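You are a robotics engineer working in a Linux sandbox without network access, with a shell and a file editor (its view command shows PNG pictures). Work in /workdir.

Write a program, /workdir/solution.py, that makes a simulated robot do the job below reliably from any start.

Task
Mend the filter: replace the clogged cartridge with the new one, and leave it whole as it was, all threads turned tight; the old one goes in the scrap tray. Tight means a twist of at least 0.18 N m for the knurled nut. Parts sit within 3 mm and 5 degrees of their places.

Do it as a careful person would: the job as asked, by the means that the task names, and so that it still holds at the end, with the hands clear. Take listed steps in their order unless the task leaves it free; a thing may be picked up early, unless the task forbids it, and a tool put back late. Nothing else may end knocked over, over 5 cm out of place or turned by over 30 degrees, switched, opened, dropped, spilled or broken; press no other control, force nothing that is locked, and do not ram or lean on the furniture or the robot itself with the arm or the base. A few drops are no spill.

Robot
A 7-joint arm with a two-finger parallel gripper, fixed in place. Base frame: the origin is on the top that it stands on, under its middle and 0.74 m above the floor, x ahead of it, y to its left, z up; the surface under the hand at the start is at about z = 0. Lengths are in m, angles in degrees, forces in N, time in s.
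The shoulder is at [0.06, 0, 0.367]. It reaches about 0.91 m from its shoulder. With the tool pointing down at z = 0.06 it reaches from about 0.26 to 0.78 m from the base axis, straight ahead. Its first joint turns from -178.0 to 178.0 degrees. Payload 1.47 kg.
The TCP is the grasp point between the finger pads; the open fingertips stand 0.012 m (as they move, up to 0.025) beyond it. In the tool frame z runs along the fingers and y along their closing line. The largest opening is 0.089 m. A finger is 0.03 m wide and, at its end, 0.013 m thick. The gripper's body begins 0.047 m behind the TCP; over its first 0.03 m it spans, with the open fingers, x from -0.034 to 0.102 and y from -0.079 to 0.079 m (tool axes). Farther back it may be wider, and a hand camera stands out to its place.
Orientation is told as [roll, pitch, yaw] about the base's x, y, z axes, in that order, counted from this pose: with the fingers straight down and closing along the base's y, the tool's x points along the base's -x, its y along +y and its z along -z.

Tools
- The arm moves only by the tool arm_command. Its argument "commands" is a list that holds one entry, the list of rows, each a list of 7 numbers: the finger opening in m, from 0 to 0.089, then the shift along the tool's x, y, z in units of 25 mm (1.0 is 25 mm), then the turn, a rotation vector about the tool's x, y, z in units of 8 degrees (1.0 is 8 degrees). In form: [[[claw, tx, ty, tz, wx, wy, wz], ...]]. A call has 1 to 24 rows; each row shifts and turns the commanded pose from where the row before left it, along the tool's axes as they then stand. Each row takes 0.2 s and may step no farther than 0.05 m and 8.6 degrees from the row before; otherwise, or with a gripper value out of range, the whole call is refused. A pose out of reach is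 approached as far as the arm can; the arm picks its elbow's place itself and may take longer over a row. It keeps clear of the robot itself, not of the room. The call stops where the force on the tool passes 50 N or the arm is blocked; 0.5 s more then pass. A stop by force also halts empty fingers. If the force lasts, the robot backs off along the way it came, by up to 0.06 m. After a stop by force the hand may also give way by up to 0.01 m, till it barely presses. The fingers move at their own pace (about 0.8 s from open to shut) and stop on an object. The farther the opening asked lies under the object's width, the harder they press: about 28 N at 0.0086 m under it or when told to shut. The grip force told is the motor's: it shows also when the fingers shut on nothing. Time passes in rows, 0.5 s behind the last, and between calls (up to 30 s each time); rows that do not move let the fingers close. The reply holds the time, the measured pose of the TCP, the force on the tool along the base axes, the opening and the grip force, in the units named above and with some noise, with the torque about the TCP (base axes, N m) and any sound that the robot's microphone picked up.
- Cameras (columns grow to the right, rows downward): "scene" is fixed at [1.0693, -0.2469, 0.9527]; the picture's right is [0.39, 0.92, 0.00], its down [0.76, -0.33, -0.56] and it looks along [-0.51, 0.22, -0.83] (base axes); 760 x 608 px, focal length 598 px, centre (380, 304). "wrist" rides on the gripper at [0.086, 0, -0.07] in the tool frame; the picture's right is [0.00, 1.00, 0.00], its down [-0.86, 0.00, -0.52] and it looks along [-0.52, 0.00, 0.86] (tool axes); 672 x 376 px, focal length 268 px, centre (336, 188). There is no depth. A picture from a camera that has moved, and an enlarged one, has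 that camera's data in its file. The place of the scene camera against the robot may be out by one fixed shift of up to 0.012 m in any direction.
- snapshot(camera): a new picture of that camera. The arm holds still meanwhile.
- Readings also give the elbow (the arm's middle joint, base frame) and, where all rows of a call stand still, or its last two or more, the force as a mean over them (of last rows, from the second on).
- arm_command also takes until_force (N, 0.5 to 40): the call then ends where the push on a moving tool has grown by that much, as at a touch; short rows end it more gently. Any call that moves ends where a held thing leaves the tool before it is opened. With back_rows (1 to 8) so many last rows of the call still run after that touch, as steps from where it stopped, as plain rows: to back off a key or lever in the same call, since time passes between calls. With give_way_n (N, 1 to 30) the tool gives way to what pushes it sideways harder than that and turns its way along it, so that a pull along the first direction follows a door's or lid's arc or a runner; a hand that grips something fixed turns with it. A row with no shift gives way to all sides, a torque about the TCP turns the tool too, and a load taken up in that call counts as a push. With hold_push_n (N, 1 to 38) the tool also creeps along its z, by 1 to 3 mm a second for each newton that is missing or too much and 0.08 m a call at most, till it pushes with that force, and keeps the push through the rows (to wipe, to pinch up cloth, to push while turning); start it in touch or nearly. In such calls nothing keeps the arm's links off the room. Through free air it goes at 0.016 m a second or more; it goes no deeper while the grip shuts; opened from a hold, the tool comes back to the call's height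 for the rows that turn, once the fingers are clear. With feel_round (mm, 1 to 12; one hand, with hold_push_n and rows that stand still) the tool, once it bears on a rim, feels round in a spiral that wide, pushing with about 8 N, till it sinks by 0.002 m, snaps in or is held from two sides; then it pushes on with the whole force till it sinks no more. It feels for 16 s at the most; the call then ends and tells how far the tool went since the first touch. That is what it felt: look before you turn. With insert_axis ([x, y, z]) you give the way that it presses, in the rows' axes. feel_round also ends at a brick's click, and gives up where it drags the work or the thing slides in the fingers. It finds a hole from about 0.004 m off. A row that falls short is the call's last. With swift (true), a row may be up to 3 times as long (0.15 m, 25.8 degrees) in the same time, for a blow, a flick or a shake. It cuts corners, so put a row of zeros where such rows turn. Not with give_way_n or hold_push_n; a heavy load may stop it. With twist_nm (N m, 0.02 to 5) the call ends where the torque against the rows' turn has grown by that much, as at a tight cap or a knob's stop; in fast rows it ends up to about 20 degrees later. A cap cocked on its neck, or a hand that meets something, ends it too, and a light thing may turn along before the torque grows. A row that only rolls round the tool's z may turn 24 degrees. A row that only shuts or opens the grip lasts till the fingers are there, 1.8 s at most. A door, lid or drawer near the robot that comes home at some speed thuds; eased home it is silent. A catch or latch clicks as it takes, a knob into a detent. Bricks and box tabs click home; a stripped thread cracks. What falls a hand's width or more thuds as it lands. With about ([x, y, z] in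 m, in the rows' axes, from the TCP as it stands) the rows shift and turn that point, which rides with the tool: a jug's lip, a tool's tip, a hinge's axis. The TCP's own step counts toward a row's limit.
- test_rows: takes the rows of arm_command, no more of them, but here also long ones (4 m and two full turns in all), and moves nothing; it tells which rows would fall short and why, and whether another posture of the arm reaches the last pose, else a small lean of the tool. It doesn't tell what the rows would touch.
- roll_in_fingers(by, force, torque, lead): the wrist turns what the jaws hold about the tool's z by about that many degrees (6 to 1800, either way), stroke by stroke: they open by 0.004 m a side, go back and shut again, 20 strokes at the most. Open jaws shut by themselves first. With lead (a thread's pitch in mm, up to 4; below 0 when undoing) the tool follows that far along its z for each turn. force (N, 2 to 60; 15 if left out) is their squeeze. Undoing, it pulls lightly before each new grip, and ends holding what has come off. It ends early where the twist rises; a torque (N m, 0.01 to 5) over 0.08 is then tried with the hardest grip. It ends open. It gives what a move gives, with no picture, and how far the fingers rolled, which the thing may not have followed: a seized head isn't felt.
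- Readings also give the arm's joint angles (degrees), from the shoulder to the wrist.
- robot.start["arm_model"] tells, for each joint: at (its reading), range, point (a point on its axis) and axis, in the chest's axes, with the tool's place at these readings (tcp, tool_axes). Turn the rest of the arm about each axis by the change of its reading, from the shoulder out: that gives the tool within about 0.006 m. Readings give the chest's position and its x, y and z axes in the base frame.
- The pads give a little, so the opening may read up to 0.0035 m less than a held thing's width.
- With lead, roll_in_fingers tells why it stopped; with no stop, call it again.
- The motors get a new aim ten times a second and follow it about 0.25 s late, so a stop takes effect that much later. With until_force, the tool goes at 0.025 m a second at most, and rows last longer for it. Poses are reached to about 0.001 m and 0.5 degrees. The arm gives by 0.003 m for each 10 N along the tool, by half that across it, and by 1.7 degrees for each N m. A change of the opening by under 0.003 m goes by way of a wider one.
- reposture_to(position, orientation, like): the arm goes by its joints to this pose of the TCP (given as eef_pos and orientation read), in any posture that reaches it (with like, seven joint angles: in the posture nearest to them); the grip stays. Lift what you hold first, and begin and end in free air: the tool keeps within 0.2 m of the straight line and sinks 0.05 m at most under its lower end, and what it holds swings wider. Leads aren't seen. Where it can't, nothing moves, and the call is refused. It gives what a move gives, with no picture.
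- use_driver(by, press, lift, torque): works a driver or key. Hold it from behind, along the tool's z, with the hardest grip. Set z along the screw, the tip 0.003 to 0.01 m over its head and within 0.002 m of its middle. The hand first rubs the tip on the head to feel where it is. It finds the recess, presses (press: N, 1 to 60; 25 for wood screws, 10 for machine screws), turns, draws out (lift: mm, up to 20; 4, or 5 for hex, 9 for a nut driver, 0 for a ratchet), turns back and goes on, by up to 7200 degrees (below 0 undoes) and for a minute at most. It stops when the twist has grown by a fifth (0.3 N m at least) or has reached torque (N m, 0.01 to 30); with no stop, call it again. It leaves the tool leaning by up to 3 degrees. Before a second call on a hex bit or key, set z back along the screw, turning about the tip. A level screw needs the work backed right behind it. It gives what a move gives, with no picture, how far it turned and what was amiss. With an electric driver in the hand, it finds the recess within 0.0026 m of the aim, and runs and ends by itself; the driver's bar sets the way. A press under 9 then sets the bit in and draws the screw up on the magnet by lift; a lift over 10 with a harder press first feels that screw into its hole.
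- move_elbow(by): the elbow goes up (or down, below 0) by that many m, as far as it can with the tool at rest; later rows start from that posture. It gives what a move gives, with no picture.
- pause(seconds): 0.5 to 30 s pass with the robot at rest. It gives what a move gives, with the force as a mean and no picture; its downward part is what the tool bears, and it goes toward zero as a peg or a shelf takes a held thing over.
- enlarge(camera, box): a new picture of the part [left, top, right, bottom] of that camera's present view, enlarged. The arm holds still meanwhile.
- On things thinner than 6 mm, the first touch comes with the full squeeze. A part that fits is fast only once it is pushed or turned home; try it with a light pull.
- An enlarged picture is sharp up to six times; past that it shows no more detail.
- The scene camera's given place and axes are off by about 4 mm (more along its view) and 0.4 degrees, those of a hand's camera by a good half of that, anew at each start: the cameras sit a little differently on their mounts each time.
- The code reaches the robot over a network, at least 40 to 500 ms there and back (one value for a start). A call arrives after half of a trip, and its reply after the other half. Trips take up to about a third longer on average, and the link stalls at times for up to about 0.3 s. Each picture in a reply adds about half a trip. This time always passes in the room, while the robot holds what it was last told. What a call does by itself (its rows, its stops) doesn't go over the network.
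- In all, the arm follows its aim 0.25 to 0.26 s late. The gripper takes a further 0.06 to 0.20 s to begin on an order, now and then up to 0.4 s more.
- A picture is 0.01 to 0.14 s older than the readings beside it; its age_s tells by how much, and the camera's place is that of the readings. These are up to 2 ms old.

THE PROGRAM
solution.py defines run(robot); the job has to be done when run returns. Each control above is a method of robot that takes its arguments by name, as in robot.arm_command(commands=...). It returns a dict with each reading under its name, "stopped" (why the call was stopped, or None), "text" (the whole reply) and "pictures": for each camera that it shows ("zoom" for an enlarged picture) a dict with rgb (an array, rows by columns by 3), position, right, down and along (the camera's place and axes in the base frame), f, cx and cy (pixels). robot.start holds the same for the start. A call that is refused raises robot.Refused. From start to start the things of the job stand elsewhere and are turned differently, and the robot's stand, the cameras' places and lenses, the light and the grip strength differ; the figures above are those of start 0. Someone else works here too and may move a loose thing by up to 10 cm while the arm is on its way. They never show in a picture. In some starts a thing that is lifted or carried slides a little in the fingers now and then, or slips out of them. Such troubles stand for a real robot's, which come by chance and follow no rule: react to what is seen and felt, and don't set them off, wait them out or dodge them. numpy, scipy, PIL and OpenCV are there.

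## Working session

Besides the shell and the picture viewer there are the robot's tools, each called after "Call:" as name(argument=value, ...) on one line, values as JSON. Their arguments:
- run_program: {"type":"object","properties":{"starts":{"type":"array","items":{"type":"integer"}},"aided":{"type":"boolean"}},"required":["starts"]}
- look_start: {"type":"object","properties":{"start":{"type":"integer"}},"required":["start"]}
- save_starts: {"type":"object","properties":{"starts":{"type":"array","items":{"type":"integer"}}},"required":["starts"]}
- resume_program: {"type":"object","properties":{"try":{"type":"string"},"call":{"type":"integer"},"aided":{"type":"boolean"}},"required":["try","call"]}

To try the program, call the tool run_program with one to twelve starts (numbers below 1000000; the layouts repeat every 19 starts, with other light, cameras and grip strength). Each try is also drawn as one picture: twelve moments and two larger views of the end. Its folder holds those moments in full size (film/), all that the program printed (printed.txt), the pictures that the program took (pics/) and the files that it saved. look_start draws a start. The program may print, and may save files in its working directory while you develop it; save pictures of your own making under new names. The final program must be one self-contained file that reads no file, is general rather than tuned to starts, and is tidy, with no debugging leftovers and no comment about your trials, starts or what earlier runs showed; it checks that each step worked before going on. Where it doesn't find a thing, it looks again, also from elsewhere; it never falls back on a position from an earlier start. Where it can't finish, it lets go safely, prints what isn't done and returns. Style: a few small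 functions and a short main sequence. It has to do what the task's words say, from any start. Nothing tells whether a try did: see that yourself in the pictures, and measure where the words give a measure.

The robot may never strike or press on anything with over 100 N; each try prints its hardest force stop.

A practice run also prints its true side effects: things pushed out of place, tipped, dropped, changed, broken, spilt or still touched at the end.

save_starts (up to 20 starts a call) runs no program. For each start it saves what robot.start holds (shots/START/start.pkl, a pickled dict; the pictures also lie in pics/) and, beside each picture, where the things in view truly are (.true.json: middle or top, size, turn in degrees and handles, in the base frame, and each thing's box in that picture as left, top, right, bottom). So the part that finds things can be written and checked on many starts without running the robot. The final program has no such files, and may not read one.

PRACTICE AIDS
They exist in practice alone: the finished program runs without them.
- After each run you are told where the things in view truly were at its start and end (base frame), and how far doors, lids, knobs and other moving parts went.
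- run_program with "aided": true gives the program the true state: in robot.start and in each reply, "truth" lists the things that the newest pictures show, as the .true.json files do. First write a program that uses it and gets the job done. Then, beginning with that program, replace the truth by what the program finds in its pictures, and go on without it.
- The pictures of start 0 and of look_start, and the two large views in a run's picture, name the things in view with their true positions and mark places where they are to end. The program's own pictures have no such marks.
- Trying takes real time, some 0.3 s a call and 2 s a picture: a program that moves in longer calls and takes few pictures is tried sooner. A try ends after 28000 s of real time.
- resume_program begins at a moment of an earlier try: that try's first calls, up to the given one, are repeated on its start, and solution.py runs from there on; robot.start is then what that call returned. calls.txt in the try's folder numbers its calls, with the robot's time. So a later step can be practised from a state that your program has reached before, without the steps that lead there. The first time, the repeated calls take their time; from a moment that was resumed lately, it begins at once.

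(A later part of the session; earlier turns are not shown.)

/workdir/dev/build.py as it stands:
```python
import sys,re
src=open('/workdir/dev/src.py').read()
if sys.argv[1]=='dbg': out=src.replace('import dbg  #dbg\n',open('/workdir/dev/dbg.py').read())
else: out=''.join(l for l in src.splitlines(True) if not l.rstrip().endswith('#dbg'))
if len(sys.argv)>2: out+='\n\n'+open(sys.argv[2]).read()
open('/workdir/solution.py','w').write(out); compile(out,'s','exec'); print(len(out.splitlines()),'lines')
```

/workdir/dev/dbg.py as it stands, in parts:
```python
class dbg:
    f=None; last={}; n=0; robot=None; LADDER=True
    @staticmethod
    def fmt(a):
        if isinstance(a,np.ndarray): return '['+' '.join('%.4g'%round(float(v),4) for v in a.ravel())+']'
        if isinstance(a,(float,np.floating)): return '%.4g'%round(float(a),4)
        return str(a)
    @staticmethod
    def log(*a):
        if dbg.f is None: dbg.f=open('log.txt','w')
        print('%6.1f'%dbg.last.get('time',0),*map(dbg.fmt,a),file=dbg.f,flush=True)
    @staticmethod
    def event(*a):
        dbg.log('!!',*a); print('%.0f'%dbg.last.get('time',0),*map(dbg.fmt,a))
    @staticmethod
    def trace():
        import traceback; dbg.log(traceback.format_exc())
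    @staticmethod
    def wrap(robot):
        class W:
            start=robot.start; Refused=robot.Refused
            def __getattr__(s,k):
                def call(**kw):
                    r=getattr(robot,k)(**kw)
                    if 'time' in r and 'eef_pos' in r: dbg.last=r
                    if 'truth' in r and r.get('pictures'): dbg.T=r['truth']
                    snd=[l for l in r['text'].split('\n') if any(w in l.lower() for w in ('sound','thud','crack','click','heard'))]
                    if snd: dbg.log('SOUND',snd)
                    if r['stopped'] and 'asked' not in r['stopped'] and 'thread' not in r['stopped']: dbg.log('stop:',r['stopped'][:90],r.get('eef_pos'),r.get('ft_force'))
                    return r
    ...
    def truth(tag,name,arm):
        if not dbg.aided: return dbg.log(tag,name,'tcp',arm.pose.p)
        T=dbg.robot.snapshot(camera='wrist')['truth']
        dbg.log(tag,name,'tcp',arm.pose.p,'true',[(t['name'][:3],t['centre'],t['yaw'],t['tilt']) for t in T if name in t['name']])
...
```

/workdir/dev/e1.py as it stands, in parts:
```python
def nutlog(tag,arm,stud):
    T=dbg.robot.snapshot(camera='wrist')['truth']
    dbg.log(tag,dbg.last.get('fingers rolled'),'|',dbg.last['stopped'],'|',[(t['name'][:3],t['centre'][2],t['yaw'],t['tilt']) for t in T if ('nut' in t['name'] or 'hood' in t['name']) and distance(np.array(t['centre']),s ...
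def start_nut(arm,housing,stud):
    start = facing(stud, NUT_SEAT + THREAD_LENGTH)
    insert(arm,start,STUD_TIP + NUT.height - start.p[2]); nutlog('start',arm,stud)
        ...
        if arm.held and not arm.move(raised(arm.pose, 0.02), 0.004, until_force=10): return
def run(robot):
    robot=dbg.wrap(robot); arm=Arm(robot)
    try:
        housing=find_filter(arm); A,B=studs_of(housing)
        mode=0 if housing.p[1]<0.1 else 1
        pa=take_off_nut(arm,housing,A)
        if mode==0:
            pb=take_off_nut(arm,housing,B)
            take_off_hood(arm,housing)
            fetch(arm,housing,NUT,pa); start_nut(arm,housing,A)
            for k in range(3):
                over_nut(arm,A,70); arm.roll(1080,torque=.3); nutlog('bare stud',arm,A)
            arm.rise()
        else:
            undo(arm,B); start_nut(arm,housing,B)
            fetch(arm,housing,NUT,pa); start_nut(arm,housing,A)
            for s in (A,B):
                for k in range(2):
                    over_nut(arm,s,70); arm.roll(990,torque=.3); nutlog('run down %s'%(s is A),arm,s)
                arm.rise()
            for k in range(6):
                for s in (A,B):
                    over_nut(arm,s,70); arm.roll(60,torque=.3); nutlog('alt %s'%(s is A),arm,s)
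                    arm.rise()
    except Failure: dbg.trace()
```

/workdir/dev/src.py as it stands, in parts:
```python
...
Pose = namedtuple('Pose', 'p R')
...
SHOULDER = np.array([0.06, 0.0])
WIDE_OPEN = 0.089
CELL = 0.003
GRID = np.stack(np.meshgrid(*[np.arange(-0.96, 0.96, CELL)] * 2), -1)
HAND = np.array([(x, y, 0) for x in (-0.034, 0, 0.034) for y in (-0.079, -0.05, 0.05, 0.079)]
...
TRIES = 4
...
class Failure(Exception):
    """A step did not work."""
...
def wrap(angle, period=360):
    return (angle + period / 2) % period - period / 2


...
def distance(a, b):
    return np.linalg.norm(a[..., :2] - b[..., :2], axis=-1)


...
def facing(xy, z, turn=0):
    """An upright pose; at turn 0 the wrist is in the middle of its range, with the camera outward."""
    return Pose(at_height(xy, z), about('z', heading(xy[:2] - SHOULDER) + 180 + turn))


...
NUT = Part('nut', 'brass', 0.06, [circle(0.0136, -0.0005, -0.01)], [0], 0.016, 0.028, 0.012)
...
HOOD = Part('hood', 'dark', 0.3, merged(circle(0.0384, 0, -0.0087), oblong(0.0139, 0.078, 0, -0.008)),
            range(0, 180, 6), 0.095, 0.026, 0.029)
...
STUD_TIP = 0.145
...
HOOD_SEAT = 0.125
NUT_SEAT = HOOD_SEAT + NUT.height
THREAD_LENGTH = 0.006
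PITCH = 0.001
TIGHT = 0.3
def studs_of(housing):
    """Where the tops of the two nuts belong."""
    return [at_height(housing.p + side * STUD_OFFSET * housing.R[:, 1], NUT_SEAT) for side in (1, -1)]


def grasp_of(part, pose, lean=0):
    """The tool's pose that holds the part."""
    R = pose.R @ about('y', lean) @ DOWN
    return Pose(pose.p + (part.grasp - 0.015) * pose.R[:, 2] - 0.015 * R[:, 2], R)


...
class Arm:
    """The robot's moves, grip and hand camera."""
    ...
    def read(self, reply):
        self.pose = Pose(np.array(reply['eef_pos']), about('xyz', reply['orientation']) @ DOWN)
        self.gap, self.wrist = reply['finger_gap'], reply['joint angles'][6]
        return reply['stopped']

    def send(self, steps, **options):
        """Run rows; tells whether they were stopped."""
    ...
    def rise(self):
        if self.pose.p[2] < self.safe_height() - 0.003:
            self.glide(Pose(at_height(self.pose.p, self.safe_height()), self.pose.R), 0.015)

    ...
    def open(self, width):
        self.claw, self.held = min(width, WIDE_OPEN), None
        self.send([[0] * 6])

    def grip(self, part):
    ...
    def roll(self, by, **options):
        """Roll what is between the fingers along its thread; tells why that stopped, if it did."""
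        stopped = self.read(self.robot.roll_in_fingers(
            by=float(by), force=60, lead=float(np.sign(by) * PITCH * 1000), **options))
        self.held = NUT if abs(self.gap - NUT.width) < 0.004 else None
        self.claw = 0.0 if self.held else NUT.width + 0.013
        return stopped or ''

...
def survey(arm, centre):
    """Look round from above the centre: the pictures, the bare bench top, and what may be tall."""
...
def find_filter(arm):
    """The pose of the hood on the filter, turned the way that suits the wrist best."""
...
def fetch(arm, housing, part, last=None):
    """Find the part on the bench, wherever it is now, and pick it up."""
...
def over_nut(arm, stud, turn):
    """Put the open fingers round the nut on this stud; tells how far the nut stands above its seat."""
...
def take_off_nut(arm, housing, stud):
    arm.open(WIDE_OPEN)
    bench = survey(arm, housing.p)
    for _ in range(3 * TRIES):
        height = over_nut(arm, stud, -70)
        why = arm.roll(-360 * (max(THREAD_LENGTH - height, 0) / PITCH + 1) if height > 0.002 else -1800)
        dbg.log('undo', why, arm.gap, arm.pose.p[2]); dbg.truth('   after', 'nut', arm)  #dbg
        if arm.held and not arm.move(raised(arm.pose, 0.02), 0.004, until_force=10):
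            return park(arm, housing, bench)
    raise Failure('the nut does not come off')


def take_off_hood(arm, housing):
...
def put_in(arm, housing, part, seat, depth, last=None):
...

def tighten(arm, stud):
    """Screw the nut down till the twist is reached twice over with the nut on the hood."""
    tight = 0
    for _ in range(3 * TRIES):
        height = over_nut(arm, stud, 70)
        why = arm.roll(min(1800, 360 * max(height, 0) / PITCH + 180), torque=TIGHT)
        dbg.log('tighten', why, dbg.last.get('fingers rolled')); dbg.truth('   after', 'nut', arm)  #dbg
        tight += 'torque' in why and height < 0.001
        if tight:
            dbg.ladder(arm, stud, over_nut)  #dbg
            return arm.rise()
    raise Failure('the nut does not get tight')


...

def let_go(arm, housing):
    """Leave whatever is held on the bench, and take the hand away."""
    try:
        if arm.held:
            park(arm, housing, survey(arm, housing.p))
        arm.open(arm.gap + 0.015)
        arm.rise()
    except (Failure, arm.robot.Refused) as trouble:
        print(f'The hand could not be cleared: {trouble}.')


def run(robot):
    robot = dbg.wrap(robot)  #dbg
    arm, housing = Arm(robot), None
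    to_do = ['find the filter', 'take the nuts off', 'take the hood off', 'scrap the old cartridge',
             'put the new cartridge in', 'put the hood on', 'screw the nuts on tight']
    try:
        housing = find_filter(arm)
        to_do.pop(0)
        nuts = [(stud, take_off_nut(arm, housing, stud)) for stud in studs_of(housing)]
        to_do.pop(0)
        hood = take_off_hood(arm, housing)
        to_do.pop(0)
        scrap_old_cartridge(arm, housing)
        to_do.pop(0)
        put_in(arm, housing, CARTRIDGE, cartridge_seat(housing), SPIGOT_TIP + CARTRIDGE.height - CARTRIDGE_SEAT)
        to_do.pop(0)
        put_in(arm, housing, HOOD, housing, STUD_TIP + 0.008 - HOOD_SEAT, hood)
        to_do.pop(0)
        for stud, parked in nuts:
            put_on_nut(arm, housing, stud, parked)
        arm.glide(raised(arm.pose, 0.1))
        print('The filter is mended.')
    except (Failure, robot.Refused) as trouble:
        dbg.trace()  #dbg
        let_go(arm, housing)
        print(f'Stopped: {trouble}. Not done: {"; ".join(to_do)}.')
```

```bash
cd /workdir && for s in 4 9 28; do echo == $s; cut -c1-210 runs/018_start$s/log.txt | grep -v "search\|  fit\|hold\|in hand\|spot\|landing\|set down\|put \|calib\|eef_pos" | awk '/height/{h=$6; next} {print $0, "h0="h}' | sed 's/the twist at the wrist rose to the torque asked for/TQ/; s/tcp \[[^]]*\]//' ; done; grep eef_pos runs/018_start9/log.txt | tail -1
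```

```text
== 4
 125.3 undo  0.0416 0.1555 h0=-0.5184]
 125.3    after nut  true [('knu', [0.486, 0.02, 0.133], 0.0, 0), ('knu', [0.614, 0.02, 0.136], -99.0, 0)] h0=-0.5184]
 215.3 undo  0.0419 0.1575 h0=2.703]
 215.3    after nut  true [('knu', [0.486, 0.02, 0.133], 0.0, 0), ('knu', [0.614, 0.02, 0.138], 162.0, 0)] h0=2.703]
 245.4 undo it has come off its thread and is still held 0.0275 0.1638 h0=5.408]
 245.4    after nut  true [('knu', [0.486, 0.02, 0.133], 0.0, 0), ('knu', [0.614, 0.019, 0.145], 61.0, 0)] h0=5.408]
 376.9 undo  0.0418 0.1561 h0=0.3082]
 376.9    after nut  true [('knu', [0.486, 0.02, 0.136], -129.0, 0), ('knu', [0.705, -0.052, 0.008], -148.0, 0)] h0=0.3082]
 464.9 undo  0.0418 0.1581 h0=2.866]
 464.9    after nut  true [('knu', [0.486, 0.02, 0.138], 140.0, 0), ('knu', [0.705, -0.052, 0.008], -148.0, 0)] h0=2.866]
 498.4 undo it has come off its thread and is still held 0.0279 0.1638 h0=5.335]
 498.4    after nut  true [('knu', [0.486, 0.02, 0.144], 50.0, 0), ('knu', [0.705, -0.052, 0.008], -148.0, 0)] h0=5.335]
 570.8 picked hood  true [('fil', [0.549, 0.02, 0.228], 0.0, 0)] h0=5.335]
 638.4 picked nut  true [('knu', [0.336, 0.048, 0.008], -132.0, 0), ('knu', [0.706, -0.051, 0.179], -148.0, 0)] h0=5.335]
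 650.5 touch nut 12.51 [0.4162 -0.0562] h0=5.335]
 655.5 stop: stopped in row 5: it sank and bears again, or is held from two sides; the commanded pose i [0.6124, 0.0196, 0.159] [-0.3, 0.0, 0.4] h0=5.335]
 655.5 feel nut -1.686 [-1.784 -0.3562] h0=5.335]
 655.5    seated? nut  true [('knu', [0.336, 0.048, 0.008], -132.0, 0), ('knu', [0.614, 0.02, 0.139], -132.0, 0)] h0=5.335]
 657.5 start None | None | [('knu', 0.139, -132.0, 0)] h0=5.335]
 743.3 bare stud 1080 | None | [('knu', 0.136, -131.0, 0)] h0=6.654]
 832.5 bare stud 1080 | None | [('knu', 0.133, -123.0, 0)] h0=3.524]
 866.1 bare stud 2 | TQ | [('knu', 0.133, -133.0, 0)] h0=0.1077]
== 9
 122.3 undo  0.0418 0.1563 h0=0.0965]
 122.3    after nut  true [('knu', [0.614, 0.18, 0.136], 78.0, 0), ('knu', [0.486, 0.18, 0.133], -180.0, 0)] h0=0.0965]
 214.7 undo  0.0414 0.1597 h0=2.549]
 214.7    after nut  true [('knu', [0.614, 0.18, 0.138], -19.0, 0), ('knu', [0.486, 0.18, 0.133], -180.0, 0)] h0=2.549]
 287.8 undo  0.0415 0.1604 h0=5.388]
 287.8    after nut  true [('knu', [0.614, 0.18, 0.139], 159.0, 0), ('knu', [0.486, 0.18, 0.133], -180.0, 0)] h0=5.388]
 310.4 undo it has come off its thread and is still held 0.0281 0.1642 h0=6.096]
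 310.4    after nut  true [('knu', [0.614, 0.181, 0.144], 59.0, 0), ('knu', [0.486, 0.18, 0.133], -180.0, 0)] h0=6.096]
 426.8 undo -990 | None | [('fil', 0.09, -180.0, 0), ('knu', 0.136, 88.0, 0)] h0=-0.1879]
 514.9 undo -990 | None | [('fil', 0.09, -180.0, 0), ('knu', 0.139, -2.0, 0)] h0=2.681]
 591.4 undo -606 | it has come off its thread and is still held | [('fil', 0.09, -180.0, 0), ('knu', 0.144, 63.0, 0)] h0=5.316]
 613.6 touch nut 12.54 [-0.0863 0.0969] h0=5.316]
 619.7 stop: stopped in row 5: it sank and bears again, or is held from two sides; the commanded pose i [0.4853, 0.1802, 0.1582] [0.8, -0.8, 0.4] h0=5.316]
 619.7 feel nut -1.759 [-1.386 -0.5031] h0=5.316]
 619.7    seated? nut  true [('knu', [0.408, 0.057, 0.008], -150.0, 0), ('knu', [0.486, 0.18, 0.139], -137.0, 0)] h0=5.316]
 621.5 start None | None | [('fil', 0.09, -180.0, 0), ('knu', 0.139, -137.0, 0)] h0=5.316]
 671.9 picked nut  true [('knu', [0.408, 0.056, 0.178], -150.0, 1), ('knu', [0.486, 0.18, 0.139], -137.0, 0)] h0=5.316]
 686.6 touch nut 12 [-0.4257 -0.704] h0=5.316]
 693.1 stop: stopped in row 5: it sank and bears again, or is held from two sides; the commanded pose i [0.6126, 0.1799, 0.1585] [-0.1, -0.1, 0.3] h0=5.316]
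 693.1 feel nut -1.004 [-1.426 -0.704] h0=5.316]
 693.1    seated? nut  true [('knu', [0.614, 0.18, 0.139], -132.0, 0), ('knu', [0.486, 0.18, 0.139], -137.0, 0)] h0=5.316]
 694.8 start None | None | [('fil', 0.09, -180.0, 0), ('knu', 0.139, -132.0, 0)] h0=5.316]
 779.2 run down True 990 | None | [('fil', 0.09, -180.0, 0), ('knu', 0.136, -44.0, 0)] h0=5.664]
 864.0 run down True 990 | None | [('fil', 0.09, -180.0, 0), ('knu', 0.133, 43.0, 0)] h0=2.84]
 951.7 run down False 990 | None | [('fil', 0.09, -180.0, 0), ('knu', 0.136, -43.0, 0)] h0=5.868]
1027.3 run down False 990 | None | [('fil', 0.09, -180.0, 0), ('knu', 0.134, 48.0, 0)] h0=3.199]
1054.9 alt True 60 | None | [('fil', 0.09, -180.0, 0), ('knu', 0.133, -17.0, 0)] h0=-0.0864]
1078.4 alt False 60 | None | [('fil', 0.09, -180.0, 0), ('knu', 0.133, -12.0, 0)] h0=0.1674]
1104.4 alt True 60 | None | [('fil', 0.09, -180.0, 0), ('knu', 0.133, -77.0, 0)] h0=0.0921]
1131.0 alt False 60 | None | [('fil', 0.09, -180.0, 0), ('knu', 0.133, -72.0, 0)] h0=-0.0268]
1157.3 alt True 60 | None | [('fil', 0.09, -180.0, 0), ('knu', 0.133, -137.0, 0)] h0=-0.2223]
1183.4 alt False 60 | None | [('fil', 0.09, -180.0, 0), ('knu', 0.133, -132.0, 0)] h0=-0.0554]
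1217.2 alt True 11 | TQ | [('fil', 0.09, -180.0, 0), ('knu', 0.133, -164.0, 0)] h0=-0.3828]
1249.5 alt False 11 | TQ | [('fil', 0.09, -180.0, 0), ('knu', 0.133, -157.0, 0)] h0=-0.1897]
1272.2 alt True 60 | None | [('fil', 0.09, -180.0, 0), ('knu', 0.133, -166.0, 0)] h0=-0.5943]
1305.0 alt False 1 | TQ | [('fil', 0.09, -180.0, 0), ('knu', 0.133, -163.0, 0)] h0=-0.5315]
1332.3 alt True 1 | TQ | [('fil', 0.09, -180.0, 0), ('knu', 0.133, -166.0, 0)] h0=-0.4789]
1358.6 alt False 1 | TQ | [('fil', 0.09, -180.0, 0), ('knu', 0.133, -166.0, 0)] h0=-0.6108]
== 28
 114.7 undo  0.0414 0.1564 h0=-0.1733]
 114.7    after nut  true [('knu', [0.614, 0.18, 0.136], 76.0, 0), ('knu', [0.486, 0.18, 0.133], -180.0, 0)] h0=-0.1733]
 199.5 undo  0.0417 0.1589 h0=2.579]
 199.5    after nut  true [('knu', [0.614, 0.18, 0.138], -22.0, 0), ('knu', [0.486, 0.18, 0.133], -180.0, 0)] h0=2.579]
 239.7 undo it has come off its thread and is still held 0.0281 0.1644 h0=4.979]
 239.7    after nut  true [('knu', [0.613, 0.181, 0.144], 58.0, 0), ('knu', [0.486, 0.18, 0.133], -180.0, 0)] h0=4.979]
 347.1 undo -990 | None | [('fil', 0.09, -180.0, 0), ('knu', 0.136, 89.0, 0)] h0=0.2665]
 432.6 undo -990 | None | [('fil', 0.09, -180.0, 0), ('knu', 0.139, -2.0, 0)] h0=2.557]
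 459.2 undo -270 | it has come off its thread and is still held | [('fil', 0.09, -180.0, 0), ('knu', 0.144, -92.0, 0)] h0=5.677]
 476.3 touch nut 12.67 [0.7567 -0.4334] h0=5.677]
 481.4 stop: stopped in row 5: it sank and bears again, or is held from two sides; the commanded pose i [0.4858, 0.1803, 0.1595] [1.9, 0.5, 0.7] h0=5.677]
 481.4 feel nut -1.53 [-1.843 -0.1334] h0=5.677]
 481.4    seated? nut  true [('knu', [0.408, 0.048, 0.008], -152.0, 0), ('knu', [0.486, 0.18, 0.139], 68.0, 0)] h0=5.677]
 482.7 start None | None | [('fil', 0.09, -180.0, 0), ('knu', 0.139, 68.0, 0)] h0=5.677]
 527.9 picked nut  true [('knu', [0.408, 0.049, 0.179], -152.0, 0), ('knu', [0.486, 0.18, 0.139], 68.0, 0)] h0=5.677]
 539.5 touch nut 13.83 [0.8233 0.357] h0=5.677]
 545.2 stop: stopped in row 5: it sank and bears again, or is held from two sides; the commanded pose i [0.6137, 0.1806, 0.1592] [0.4, -0.8, 1.0] h0=5.677]
 545.2 feel nut -0.1673 [-1.277 0.057] h0=5.677]
 545.2    seated? nut  true [('knu', [0.614, 0.18, 0.139], -132.0, 0), ('knu', [0.486, 0.18, 0.139], 68.0, 0)] h0=5.677]
 546.5 start None | None | [('fil', 0.09, -180.0, 0), ('knu', 0.139, -132.0, 0)] h0=5.677]
 625.3 run down True 990 | None | [('fil', 0.09, -180.0, 0), ('knu', 0.136, -46.0, 0)] h0=6.257]
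 704.8 run down True 990 | None | [('fil', 0.09, -180.0, 0), ('knu', 0.134, 43.0, 0)] h0=3.655]
 785.6 run down False 990 | None | [('fil', 0.09, -180.0, 0), ('knu', 0.136, 158.0, 0)] h0=5.434]
 854.3 run down False 990 | None | [('fil', 0.09, -180.0, 0), ('knu', 0.134, -111.0, 0)] h0=2.937]
 878.9 alt True 60 | None | [('fil', 0.09, -180.0, 0), ('knu', 0.133, -17.0, 0)] h0=0.9891]
 901.7 alt False 60 | None | [('fil', 0.09, -180.0, 0), ('knu', 0.133, -171.0, 0)] h0=0.3305]
 924.0 alt True 60 | None | [('fil', 0.09, -180.0, 0), ('knu', 0.133, -78.0, 0)] h0=0.45]
 943.1 alt False 60 | None | [('fil', 0.09, -180.0, 0), ('knu', 0.133, 129.0, 0)] h0=0.0421]
 962.3 alt True 60 | None | [('fil', 0.09, -180.0, 0), ('knu', 0.133, -138.0, 0)] h0=0.1534]
 981.2 alt False 60 | None | [('fil', 0.09, -180.0, 0), ('knu', 0.133, 69.0, 0)] h0=0.1482]
1009.7 alt True 21 | TQ | [('fil', 0.09, -180.0, 0), ('knu', 0.133, -167.0, 0)] h0=0.198]
1039.7 alt False 17 | TQ | [('fil', 0.09, -180.0, 0), ('knu', 0.133, 48.0, 0)] h0=0.2288]
1072.6 alt True 60 | None | [('fil', 0.09, -180.0, 0), ('knu', 0.133, -168.0, 0)] h0=0.1242]
1100.7 alt False 2 | TQ | [('fil', 0.09, -180.0, 0), ('knu', 0.133, 45.0, 0)] h0=-0.21]
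1125.5 alt True 1 | TQ | [('fil', 0.09, -180.0, 0), ('knu', 0.133, -169.0, 0)] h0=0.2941]
1153.7 alt False 2 | TQ | [('fil', 0.09, -180.0, 0), ('knu', 0.133, 43.0, 0)] h0=-0.0757]
 591.4 time: 591.4 / eef_pos: [0.4861, 0.1797, 0.1639] / orientation: [0.0, -0.4, 42.4] / ft_force: [0.5, -0.7, -0.1] / torque: [0.03, -0.02, 0.03] / finger_gap: 0.0275 / gripper_force: 28.3 / joint angles: [-51.9, 71.7, 88.5, 123.7, -75.6, 78.5, -152.2] / elbow: [0.2755, -0.1878, 0.4601] / chest position: [-0.0, -0.0, 0.3671] / chest axes: [[1.0, 0.0, 0.0], [0.0, 1.0, 0.0], [0.0, 0.0, 1.0]] / fingers rolled: -606.0 / strokes: 6 / stopped: it has come off its thread and is still held
```

```bash
cd /workdir && python3 - <<'E'
s=open('dev/e1.py').read()
head=s[:s.index('def run(robot)')]
open('dev/e2.py','w').write(head+'''
def down(arm,s,tag,n=2,by=990):
    for k in range(n):
        over_nut(arm,s,70); arm.roll(by,torque=.3); nutlog(tag,arm,s)
    arm.rise()
def curve(arm,s,tag):
    over_nut(arm,s,70); arm.grip(NUT); out=[]
    for k in range(14):
        arm.send([[0,0,0,0,0,.5]]+[[0]*6]*2); 
        t=np.mean([dbg.robot.pause(seconds=.5)['torque'][2] for _ in range(3)])
        T=dbg.robot.snapshot(camera='wrist')['truth']
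        out.append((round(t,2),[t['yaw'] for t in T if 'nut' in t['name'] and distance(np.array(t['centre']),s)<.03]))
    dbg.log('curve',tag,' '.join('%.2f@%s'%(a,b[0] if b else None) for a,b in out)); arm.open(.041); arm.rise()
def run(robot):
    x=[t['centre'][0] for t in robot.start['truth'] if t['name']=='new cartridge'][0]
    mode={504:'A',713:'B'}.get(round(x*1000),'C')
    robot=dbg.wrap(robot); arm=Arm(robot)
    try:
        housing=find_filter(arm); A,B=studs_of(housing)
        pa=take_off_nut(arm,housing,A)
        pb=take_off_nut(arm,housing,B)
        if mode=='A':
            take_off_hood(arm,housing)
            fetch(arm,housing,NUT,pa); start_nut(arm,housing,A)
            down(arm,A,'bare',2,1070); curve(arm,A,'bare'); down(arm,A,'bare',3,60)
        elif mode=='B':
            for s,p in ((A,pa),(B,pb)):
                fetch(arm,housing,NUT,p); start_nut(arm,housing,s)
                down(arm,s,'seq',2,1070); curve(arm,s,'seq'); down(arm,s,'seq',4,60)
        else:
            hood=take_off_hood(arm,housing)
            put_in(arm, housing, HOOD, housing, STUD_TIP + 0.008 - HOOD_SEAT, hood)
            for s,p in ((A,pa),(B,pb)):
                fetch(arm,housing,NUT,p); start_nut(arm,housing,s)
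                down(arm,s,'even',2,1070)
            curve(arm,A,'A'); curve(arm,B,'B')
            for k in range(3):
                for s in (A,B): down(arm,s,'alt',1,60)
    except Failure: dbg.trace()
''')
E
python3 dev/build.py dbg dev/e2.py
```

```text
958 lines
```

Call:
run_program(starts=[4,9,2,3], aided=true)

```text
start 4: the program ran to its end; ended at 1031 s after 326 calls; force stops 0; side effects: none; picture: runs/019_start4/film.png
truly, at the start (base frame, m): new cartridge middle [0.504, -0.08, 0.035], turned 82.0 degrees; filter hood middle [0.55, 0.02, 0.09], turned 0.0 degrees; knurled nut middle [0.486, 0.02, 0.133], turned 0.0 degrees; knurled nut middle [0.614, 0.02, 0.133], turned 0.0 degrees; clogged cartridge middle [0.55, 0.02, 0.065], turned 0.0 degrees; scrap tray top [0.79, 0.059, 0.004], turned -18.0 degrees; leaflet middle [0.367, 0.295, 0.133], turned 14.0 degrees
truly, at the end (base frame, m): new cartridge middle [0.504, -0.08, 0.035], turned 82.0 degrees; filter hood middle [0.327, -0.051, 0.06], turned -121.0 degrees; knurled nut middle [0.337, 0.047, 0.008], turned -131.0 degrees; knurled nut middle [0.614, 0.02, 0.133], turned -133.0 degrees; clogged cartridge middle [0.55, 0.02, 0.065], turned 0.0 degrees; scrap tray top [0.79, 0.059, 0.004], turned -18.0 degrees; scrap tray middle [0.79, 0.059, 0.018], turned -18.0 degrees; leaflet middle [0.367, 0.295, 0.133], turned 14.0 degrees

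start 9: the program ran to its end; ended at 1452 s after 494 calls; force stops 0; side effects: none; picture: runs/019_start9/film.png
truly, at the start (base frame, m): new cartridge middle [0.713, 0.205, 0.035], turned -26.0 degrees; filter hood middle [0.55, 0.18, 0.09], turned -180.0 degrees; knurled nut middle [0.614, 0.18, 0.133], turned -180.0 degrees; knurled nut middle [0.486, 0.18, 0.133], turned -180.0 degrees; clogged cartridge middle [0.55, 0.18, 0.065], turned -180.0 degrees; scrap tray top [0.286, 0.225, 0.004], turned -163.0 degrees; scrap tray middle [0.286, 0.225, 0.018], turned -163.0 degrees
truly, at the end (base frame, m): new cartridge middle [0.713, 0.205, 0.035], turned -26.0 degrees; filter hood middle [0.55, 0.181, 0.09], turned 179.0 degrees; knurled nut middle [0.614, 0.18, 0.133], turned -2.0 degrees; knurled nut middle [0.486, 0.18, 0.133], turned 70.0 degrees; clogged cartridge middle [0.55, 0.18, 0.065], turned -180.0 degrees; scrap tray top [0.286, 0.225, 0.004], turned -163.0 degrees; scrap tray middle [0.286, 0.225, 0.018], turned -163.0 degrees

start 2: the program ran to its end; ended at 326 s after 76 calls; force stops 0; side effects: none; picture: runs/019_start2/film.png
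truly, at the start (base frame, m): new cartridge middle [0.731, 0.273, 0.035], turned 35.0 degrees; filter hood middle [0.55, 0.28, 0.09], turned -180.0 degrees; knurled nut middle [0.614, 0.28, 0.133], turned -180.0 degrees; knurled nut middle [0.486, 0.28, 0.133], turned -180.0 degrees; clogged cartridge middle [0.55, 0.28, 0.065], turned -180.0 degrees; scrap tray top [0.288, 0.32, 0.004], turned 165.0 degrees; scrap tray middle [0.288, 0.32, 0.018], turned 165.0 degrees
truly, at the end (base frame, m): new cartridge middle [0.731, 0.273, 0.035], turned 35.0 degrees; filter hood middle [0.55, 0.28, 0.09], turned -180.0 degrees; knurled nut middle [0.503, 0.21, 0.015], turned 115.0 degrees; knurled nut middle [0.486, 0.28, 0.133], turned -180.0 degrees; clogged cartridge middle [0.55, 0.28, 0.065], turned -180.0 degrees; scrap tray top [0.288, 0.32, 0.004], turned 165.0 degrees; scrap tray middle [0.288, 0.32, 0.018], turned 165.0 degrees; leaflet middle [0.794, -0.032, 0.133], turned 163.0 degrees
326 SLIPPED nut [0.3989 0.1262 0.1975]

start 3: the program ran to its end; ended at 627 s after 151 calls; force stops 0; side effects: none; picture: runs/019_start3/film.png
truly, at the start (base frame, m): new cartridge middle [0.303, 0.066, 0.035], turned 38.0 degrees; filter hood middle [0.45, 0.02, 0.09], turned 0.0 degrees; knurled nut middle [0.386, 0.02, 0.133], turned 0.0 degrees; knurled nut middle [0.514, 0.02, 0.133], turned 0.0 degrees; clogged cartridge middle [0.45, 0.02, 0.065], turned 0.0 degrees; scrap tray top [0.635, 0.057, 0.004], turned 0.0 degrees; scrap tray middle [0.635, 0.057, 0.018], turned 0.0 degrees
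truly, at the end (base frame, m): new cartridge middle [0.303, 0.066, 0.035], turned 38.0 degrees; filter hood middle [0.701, 0.211, 0.06], turned -172.0 degrees; knurled nut middle [0.67, -0.069, 0.008], turned -48.0 degrees; knurled nut middle [0.587, -0.06, 0.008], turned -142.0 degrees; clogged cartridge middle [0.45, 0.02, 0.065], turned 0.0 degrees; scrap tray top [0.635, 0.057, 0.004], turned 0.0 degrees; scrap tray middle [0.635, 0.057, 0.018], turned 0.0 degrees
627 SLIPPED hood [0.7053 0.2114 0.1851]
```

```bash
cd /workdir && for s in 4 9; do echo == $s; cut -c1-260 runs/019_start$s/log.txt | grep -v "search\|  fit\|hold\|in hand\|spot\|landing\|set down\|put \|calib\|eef_pos\|stop:\|seated" | awk '/height/{h=$6; next} {print $0, "h0="h}' | sed 's/the twist at the wrist rose to the torque asked for/TQ/; s/tcp \[[^]]*\]//' | grep -A100 "picked nut" ; done; for s in 2 3; do echo == $s; grep -B12 SLIPPED runs/019_start$s/log.txt | cut -c1-250; done
```

```text
== 4
 641.6 picked nut  true [('knu', [0.337, 0.047, 0.008], -131.0, 0), ('knu', [0.704, -0.05, 0.18], -150.0, 0)] h0=5.535]
 654.0 touch nut 13.03 [0.6526 0.2855] h0=5.535]
 659.2 feel nut -1.166 [-1.447 0.0855] h0=5.535]
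 661.2 start None | None | [('knu', 0.139, -133.0, 0)] h0=5.535]
 747.4 bare 1070 | None | [('knu', 0.136, -122.0, 0)] h0=6.213]
 837.2 bare 1070 | None | [('knu', 0.133, -113.0, 0)] h0=3.356]
 936.1 curve bare 0.13@-117.0 0.11@-121.0 0.14@-125.0 0.14@-128.0 0.15@-132.0 0.24@-134.0 0.16@-134.0 0.12@-134.0 0.05@-134.0 0.13@-134.0 0.35@-134.0 0.29@-134.0 0.28@-134.0 0.16@-134.0 h0=0.4164]
 969.5 bare 1 | TQ | [('knu', 0.133, -134.0, 0)] h0=0.1578]
 997.8 bare 1 | TQ | [('knu', 0.133, -134.0, 0)] h0=0.1741]
1027.8 bare 2 | TQ | [('knu', 0.133, -133.0, 0)] h0=0.01]
== 9
 587.9 picked nut  true [('knu', [0.409, 0.048, 0.177], 27.0, 0), ('knu', [0.337, 0.093, 0.008], -116.0, 0)] h0=5.694]
 602.4 touch nut 12.14 [-1.098 -0.2876] h0=5.694]
 621.0 feel nut -0.8623 [-1.398 -1.088] h0=5.694]
 623.3 start None | None | [('fil', 0.09, -180.0, 0), ('knu', 0.139, 136.0, 0)] h0=5.694]
 626.9 short [0.6129 0.1795 0.193] [0.6138 0.176 0.1892] h0=5.694]
 709.6 seq 1070 | None | [('fil', 0.09, -180.0, 0), ('knu', 0.136, 144.0, 0)] h0=6.463]
 793.7 seq 1070 | None | [('fil', 0.09, -180.0, 0), ('knu', 0.133, 154.0, 0)] h0=2.845]
 890.2 curve seq 0.00@150.0 0.01@146.0 -0.02@142.0 -0.03@138.0 -0.02@134.0 -0.02@131.0 -0.03@127.0 -0.01@123.0 -0.01@119.0 -0.02@115.0 -0.02@111.0 -0.03@107.0 0.01@103.0 0.00@99.0 h0=0.0893]
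 919.1 seq 60 | None | [('fil', 0.09, -180.0, 1), ('knu', 0.133, 40.0, 0)] h0=-0.3]
 950.3 seq 21 | TQ | [('fil', 0.09, -180.0, 1), ('knu', 0.133, 8.0, 0)] h0=-0.9862]
 974.0 seq 2 | TQ | [('fil', 0.09, -180.0, 1), ('knu', 0.133, 1.0, 0)] h0=-0.4934]
1003.5 seq 2 | TQ | [('fil', 0.09, -179.0, 1), ('knu', 0.133, -2.0, 0)] h0=-0.5198]
1047.3 picked nut  true [('knu', [0.614, 0.18, 0.133], -2.0, 0), ('knu', [0.336, 0.094, 0.18], -116.0, 0)] h0=-0.5198]
1062.0 touch nut 11.85 [-0.5401 -0.2452] h0=-0.5198]
1065.7 feel nut -1.15 [-1.24 -0.6452] h0=-0.5198]
1067.5 start None | None | [('fil', 0.09, -179.0, 1), ('knu', 0.139, -72.0, 0)] h0=-0.5198]
1154.0 seq 1070 | None | [('fil', 0.09, -179.0, 1), ('knu', 0.136, -64.0, 0)] h0=5.929]
1243.8 seq 890 | TQ | [('fil', 0.09, 180.0, 0), ('knu', 0.134, 136.0, 0)] h0=2.76]
1335.7 curve seq 0.05@134.0 0.08@131.0 0.10@127.0 0.10@123.0 0.07@119.0 0.03@115.0 0.13@112.0 0.08@108.0 0.10@104.0 0.12@100.0 0.15@97.0 0.13@93.0 0.13@89.0 0.14@84.0 h0=0.4258]
1374.3 seq 29 | TQ | [('fil', 0.09, 179.0, 0), ('knu', 0.133, 76.0, 0)] h0=0.1663]
1401.9 seq 1 | TQ | [('fil', 0.09, 179.0, 0), ('knu', 0.133, 74.0, 0)] h0=0.016]
1425.3 seq 1 | TQ | [('fil', 0.09, 179.0, 0), ('knu', 0.133, 71.0, 0)] h0=0.4673]
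1449.7 seq 1 | TQ | [('fil', 0.09, 179.0, 0), ('knu', 0.133, 70.0, 0)] h0=0.0954]
== 2
 205.2 undo  0.0422 0.1589
 205.2    after nut tcp [0.6137 0.2802 0.1589] true [('knu', [0.614, 0.28, 0.138], -46.0, 0), ('knu', [0.486, 0.28, 0.133], -180.0, 0)]
 216.1   fit011 nut [0.1066 0.0397 5.179] share 0.9861
 216.1 height nut [0.1066 0.0397 5.179] 0.9861
 287.6 undo  0.0421 0.1606
 287.6    after nut tcp [0.6134 0.2806 0.1606] true [('knu', [0.614, 0.28, 0.139], -154.0, 0), ('knu', [0.486, 0.28, 0.133], -180.0, 0)]
 292.0   fit012 nut [0.0905 0.0563 6.106] share 0.9583
 292.0 height nut [0.0905 0.0563 6.106] 0.9583
 316.5 undo it has come off its thread and is still held 0.028 0.1632
 316.5    after nut tcp [0.614 0.2808 0.1632] true [('knu', [0.613, 0.281, 0.145], 56.0, 1), ('knu', [0.486, 0.28, 0.133], -180.0, 0)]
 318.7 spot nut [0.399 0.129] turn -10 room 0.0438 bare 0.0659
 325.5 SOUND ['heard: thud']
 325.5 !! SLIPPED nut [0.3989 0.1262 0.1975]
== 3
 479.5   fit015 nut [-0.0105 -0.0268 4.754] share 0.9722
 479.5 height nut [-0.0105 -0.0268 4.754] 0.9722
 540.7 undo it has come off its thread and is still held 0.0275 0.165
 540.7    after nut tcp [0.3858 0.0197 0.165] true [('knu', [0.385, 0.02, 0.145], 113.0, 0), ('knu', [0.587, -0.06, 0.008], -142.0, 0)]
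 543.3 spot nut [0.669 -0.069] turn 0 room 0.0528 bare 0.0564
 550.1 landing nut 1
 563.6 set down nut -0.0001
 568.6 put nut tcp [0.6712 -0.0708 0.2016] true [('knu', [0.67, -0.069, 0.008], -48.0, 0), ('knu', [0.587, -0.06, 0.008], -142.0, 0)]
 613.0 picked hood tcp [0.4489 0.019 0.2963] true [('fil', [0.449, 0.018, 0.232], 0.0, 0)]
 613.0 spot hood [0.705 0.21] turn -100 room 0.0384 bare 0.075
 620.6 landing hood 1
 626.6 stop: stopped in row 24: the held thing left the tool; the commanded pose is now the measured on [0.7053, 0.2114, 0.1851] [0.4, -0.6, 0.4]
 626.6 !! SLIPPED hood [0.7053 0.2114 0.1851]
```

View /workdir/runs/019_start2/film.png

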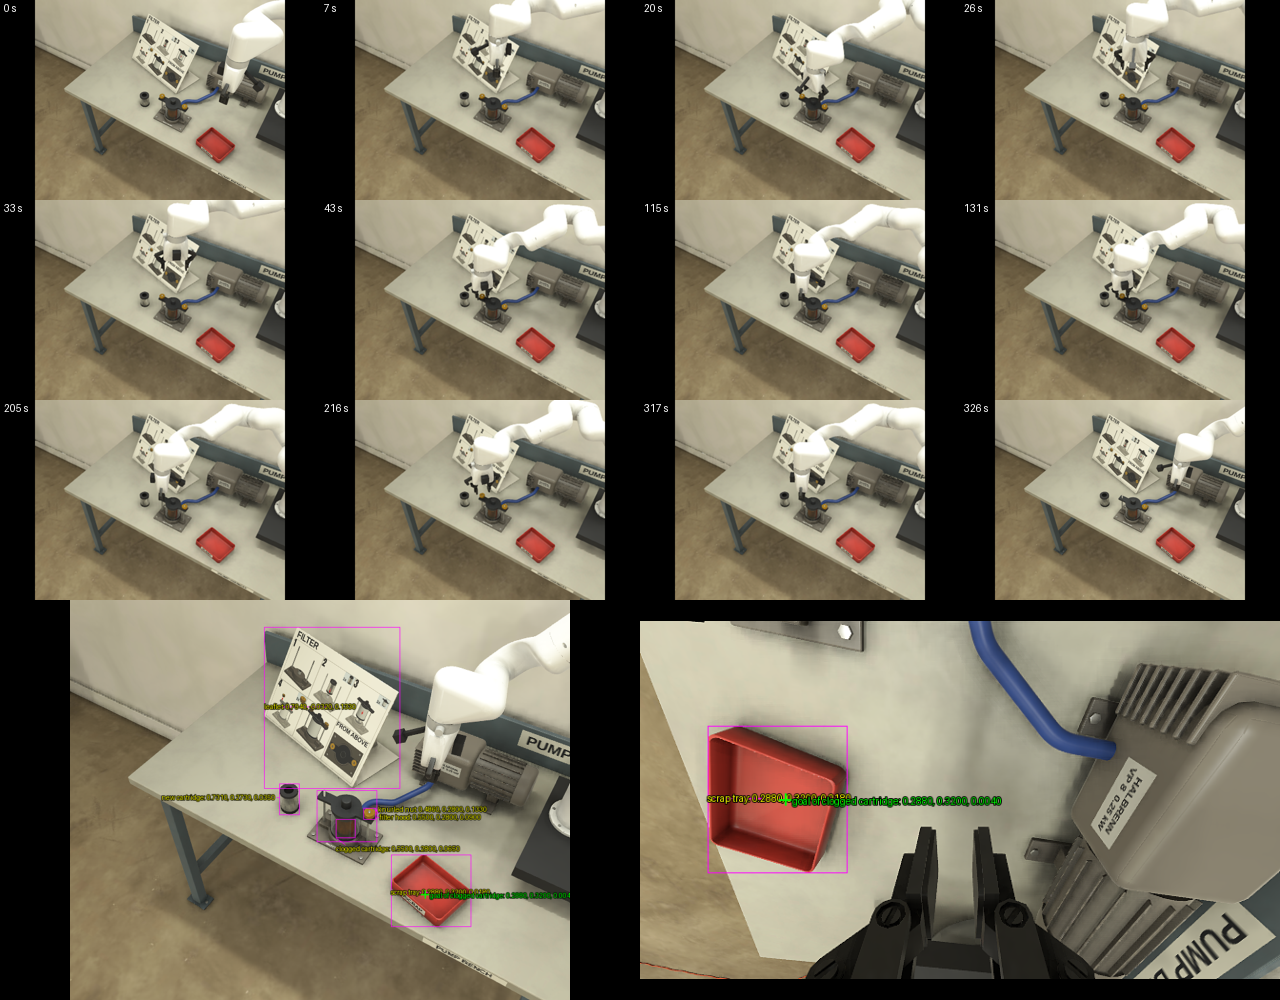

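```bash
cd /workdir && python3 - <<'E'
s=open('dev/src.py').read()
a=s.index('def tighten(arm, stud):'); b=s.index('def let_go(')
s=s[:a]+'''def run_down(arm, stud):
    """Screw the nut down to just above the hood."""
    for _ in range(2 * TRIES):
        height = over_nut(arm, stud, 70)
        if height < 0.0009:
            return arm.rise()
        why = arm.roll(1050 if height > 0.002 else 360 * (height - 0.0004) / PITCH, torque=TIGHT)
        dbg.nut('down', arm, stud)  #dbg
    raise Failure('the nut does not go down its thread')


def tighten(arm, studs):
    """Turn the nuts by turns, so that the hood stays level, till each has borne the twist three times."""
    stops = [0, 0]
    for _ in range(3 * TRIES):
        for k, stud in enumerate(studs):
            over_nut(arm, stud, 70)
            stops[k] += 'torque' in arm.roll(45, torque=TIGHT)
            dbg.nut('alt%d' % k, arm, stud)  #dbg
        if min(stops) >= 3:
            return arm.rise()
    raise Failure('the nuts do not get tight')


def put_on_nut(arm, housing, stud, last):
    start = facing(stud, NUT_SEAT + THREAD_LENGTH)
    put_in(arm, housing, NUT, start, STUD_TIP + NUT.height - start.p[2], last)
    dbg.nut('start', arm, stud)  #dbg
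    run_down(arm, stud)


'''+s[b:]
s=s.replace("""            put_on_nut(arm, housing, stud, parked)
""","""            put_on_nut(arm, housing, stud, parked)
        tighten(arm, studs_of(housing))
""")
s=s.replace("""        dbg.trace()  #dbg
""","""        dbg.trace(); dbg.scene(arm, housing, survey)  #dbg
""")
s=s.replace("dbg.log('undo', why, arm.gap, arm.pose.p[2]); dbg.truth('   after', 'nut', arm)  #dbg","dbg.nut('undo', arm, stud)  #dbg")
s=s.replace("""    return Pose(pose.p + (part.grasp - 0.015) * pose.R[:, 2] - 0.015 * R[:, 2], R)""","""    above = part.grasp - FINGERTIP + 0.015 * abs(np.sin(np.radians(lean)))
    return Pose(pose.p + above * pose.R[:, 2] - FINGERTIP * R[:, 2], R)""")
s=s.replace("WIDE_OPEN = 0.089\n","WIDE_OPEN = 0.089\nFINGERTIP = 0.024\n")
open('dev/src.py','w').write(s)
d=open('dev/dbg.py').read()
d=d[:d.index("    @staticmethod\n    def ladder")]+'''    @staticmethod
    def nut(tag,arm,stud):
        r=dbg.last; why=(r['stopped'] or '').replace('the twist at the wrist rose to the torque asked for','TQ')
        T=dbg.robot.snapshot(camera='wrist')['truth'] if dbg.aided else []
        dbg.log(tag,r.get('fingers rolled'),why,(arm.pose.p-stud)*1000,[(t['name'][:3],t['centre'][2],t['yaw'],t['tilt']) for t in T if ('nut' in t['name'] or 'hood' in t['name']) and distance(np.array(t['centre']),stud)<.07])
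    @staticmethod
    def scene(arm,housing,survey):
        import pickle
        if not dbg.aided or housing is None: return
        try:
            if arm.held: return
            arm.open(WIDE_OPEN); dbg.seen={}; b=survey(arm,housing.p)
            dbg.seen.update({(t['name'],tuple(t['centre'])):t for t in dbg.robot.snapshot(camera='scene')['truth']})
            for t in dbg.seen.values():
                if 'centre' in t and 'tray' not in t['name'] and 'leaf' not in t['name']: dbg.log('STATE',t['name'],t['centre'],t['yaw'],t['tilt'])
        except Exception: dbg.trace()
'''
d=d.replace("if 'truth' in r and r.get('pictures'): dbg.T=r['truth']","if 'truth' in r and r.get('pictures'): dbg.seen.update({(t['name'],tuple(t['centre'])):t for t in r['truth'] if 'centre' in t})")
d=d.replace("dbg.seen.update({(t['name'],tuple(t['centre'])):t for t in dbg.robot.snapshot(camera='scene')['truth']})","dbg.seen.update({(t['name'],tuple(t['centre'])):t for t in dbg.robot.snapshot(camera='scene')['truth'] if 'centre' in t})")
d=d.replace("LADDER=True","seen={}")
open('dev/dbg.py','w').write(d)
E
python3 dev/build.py dbg
```

```text
930 lines
```

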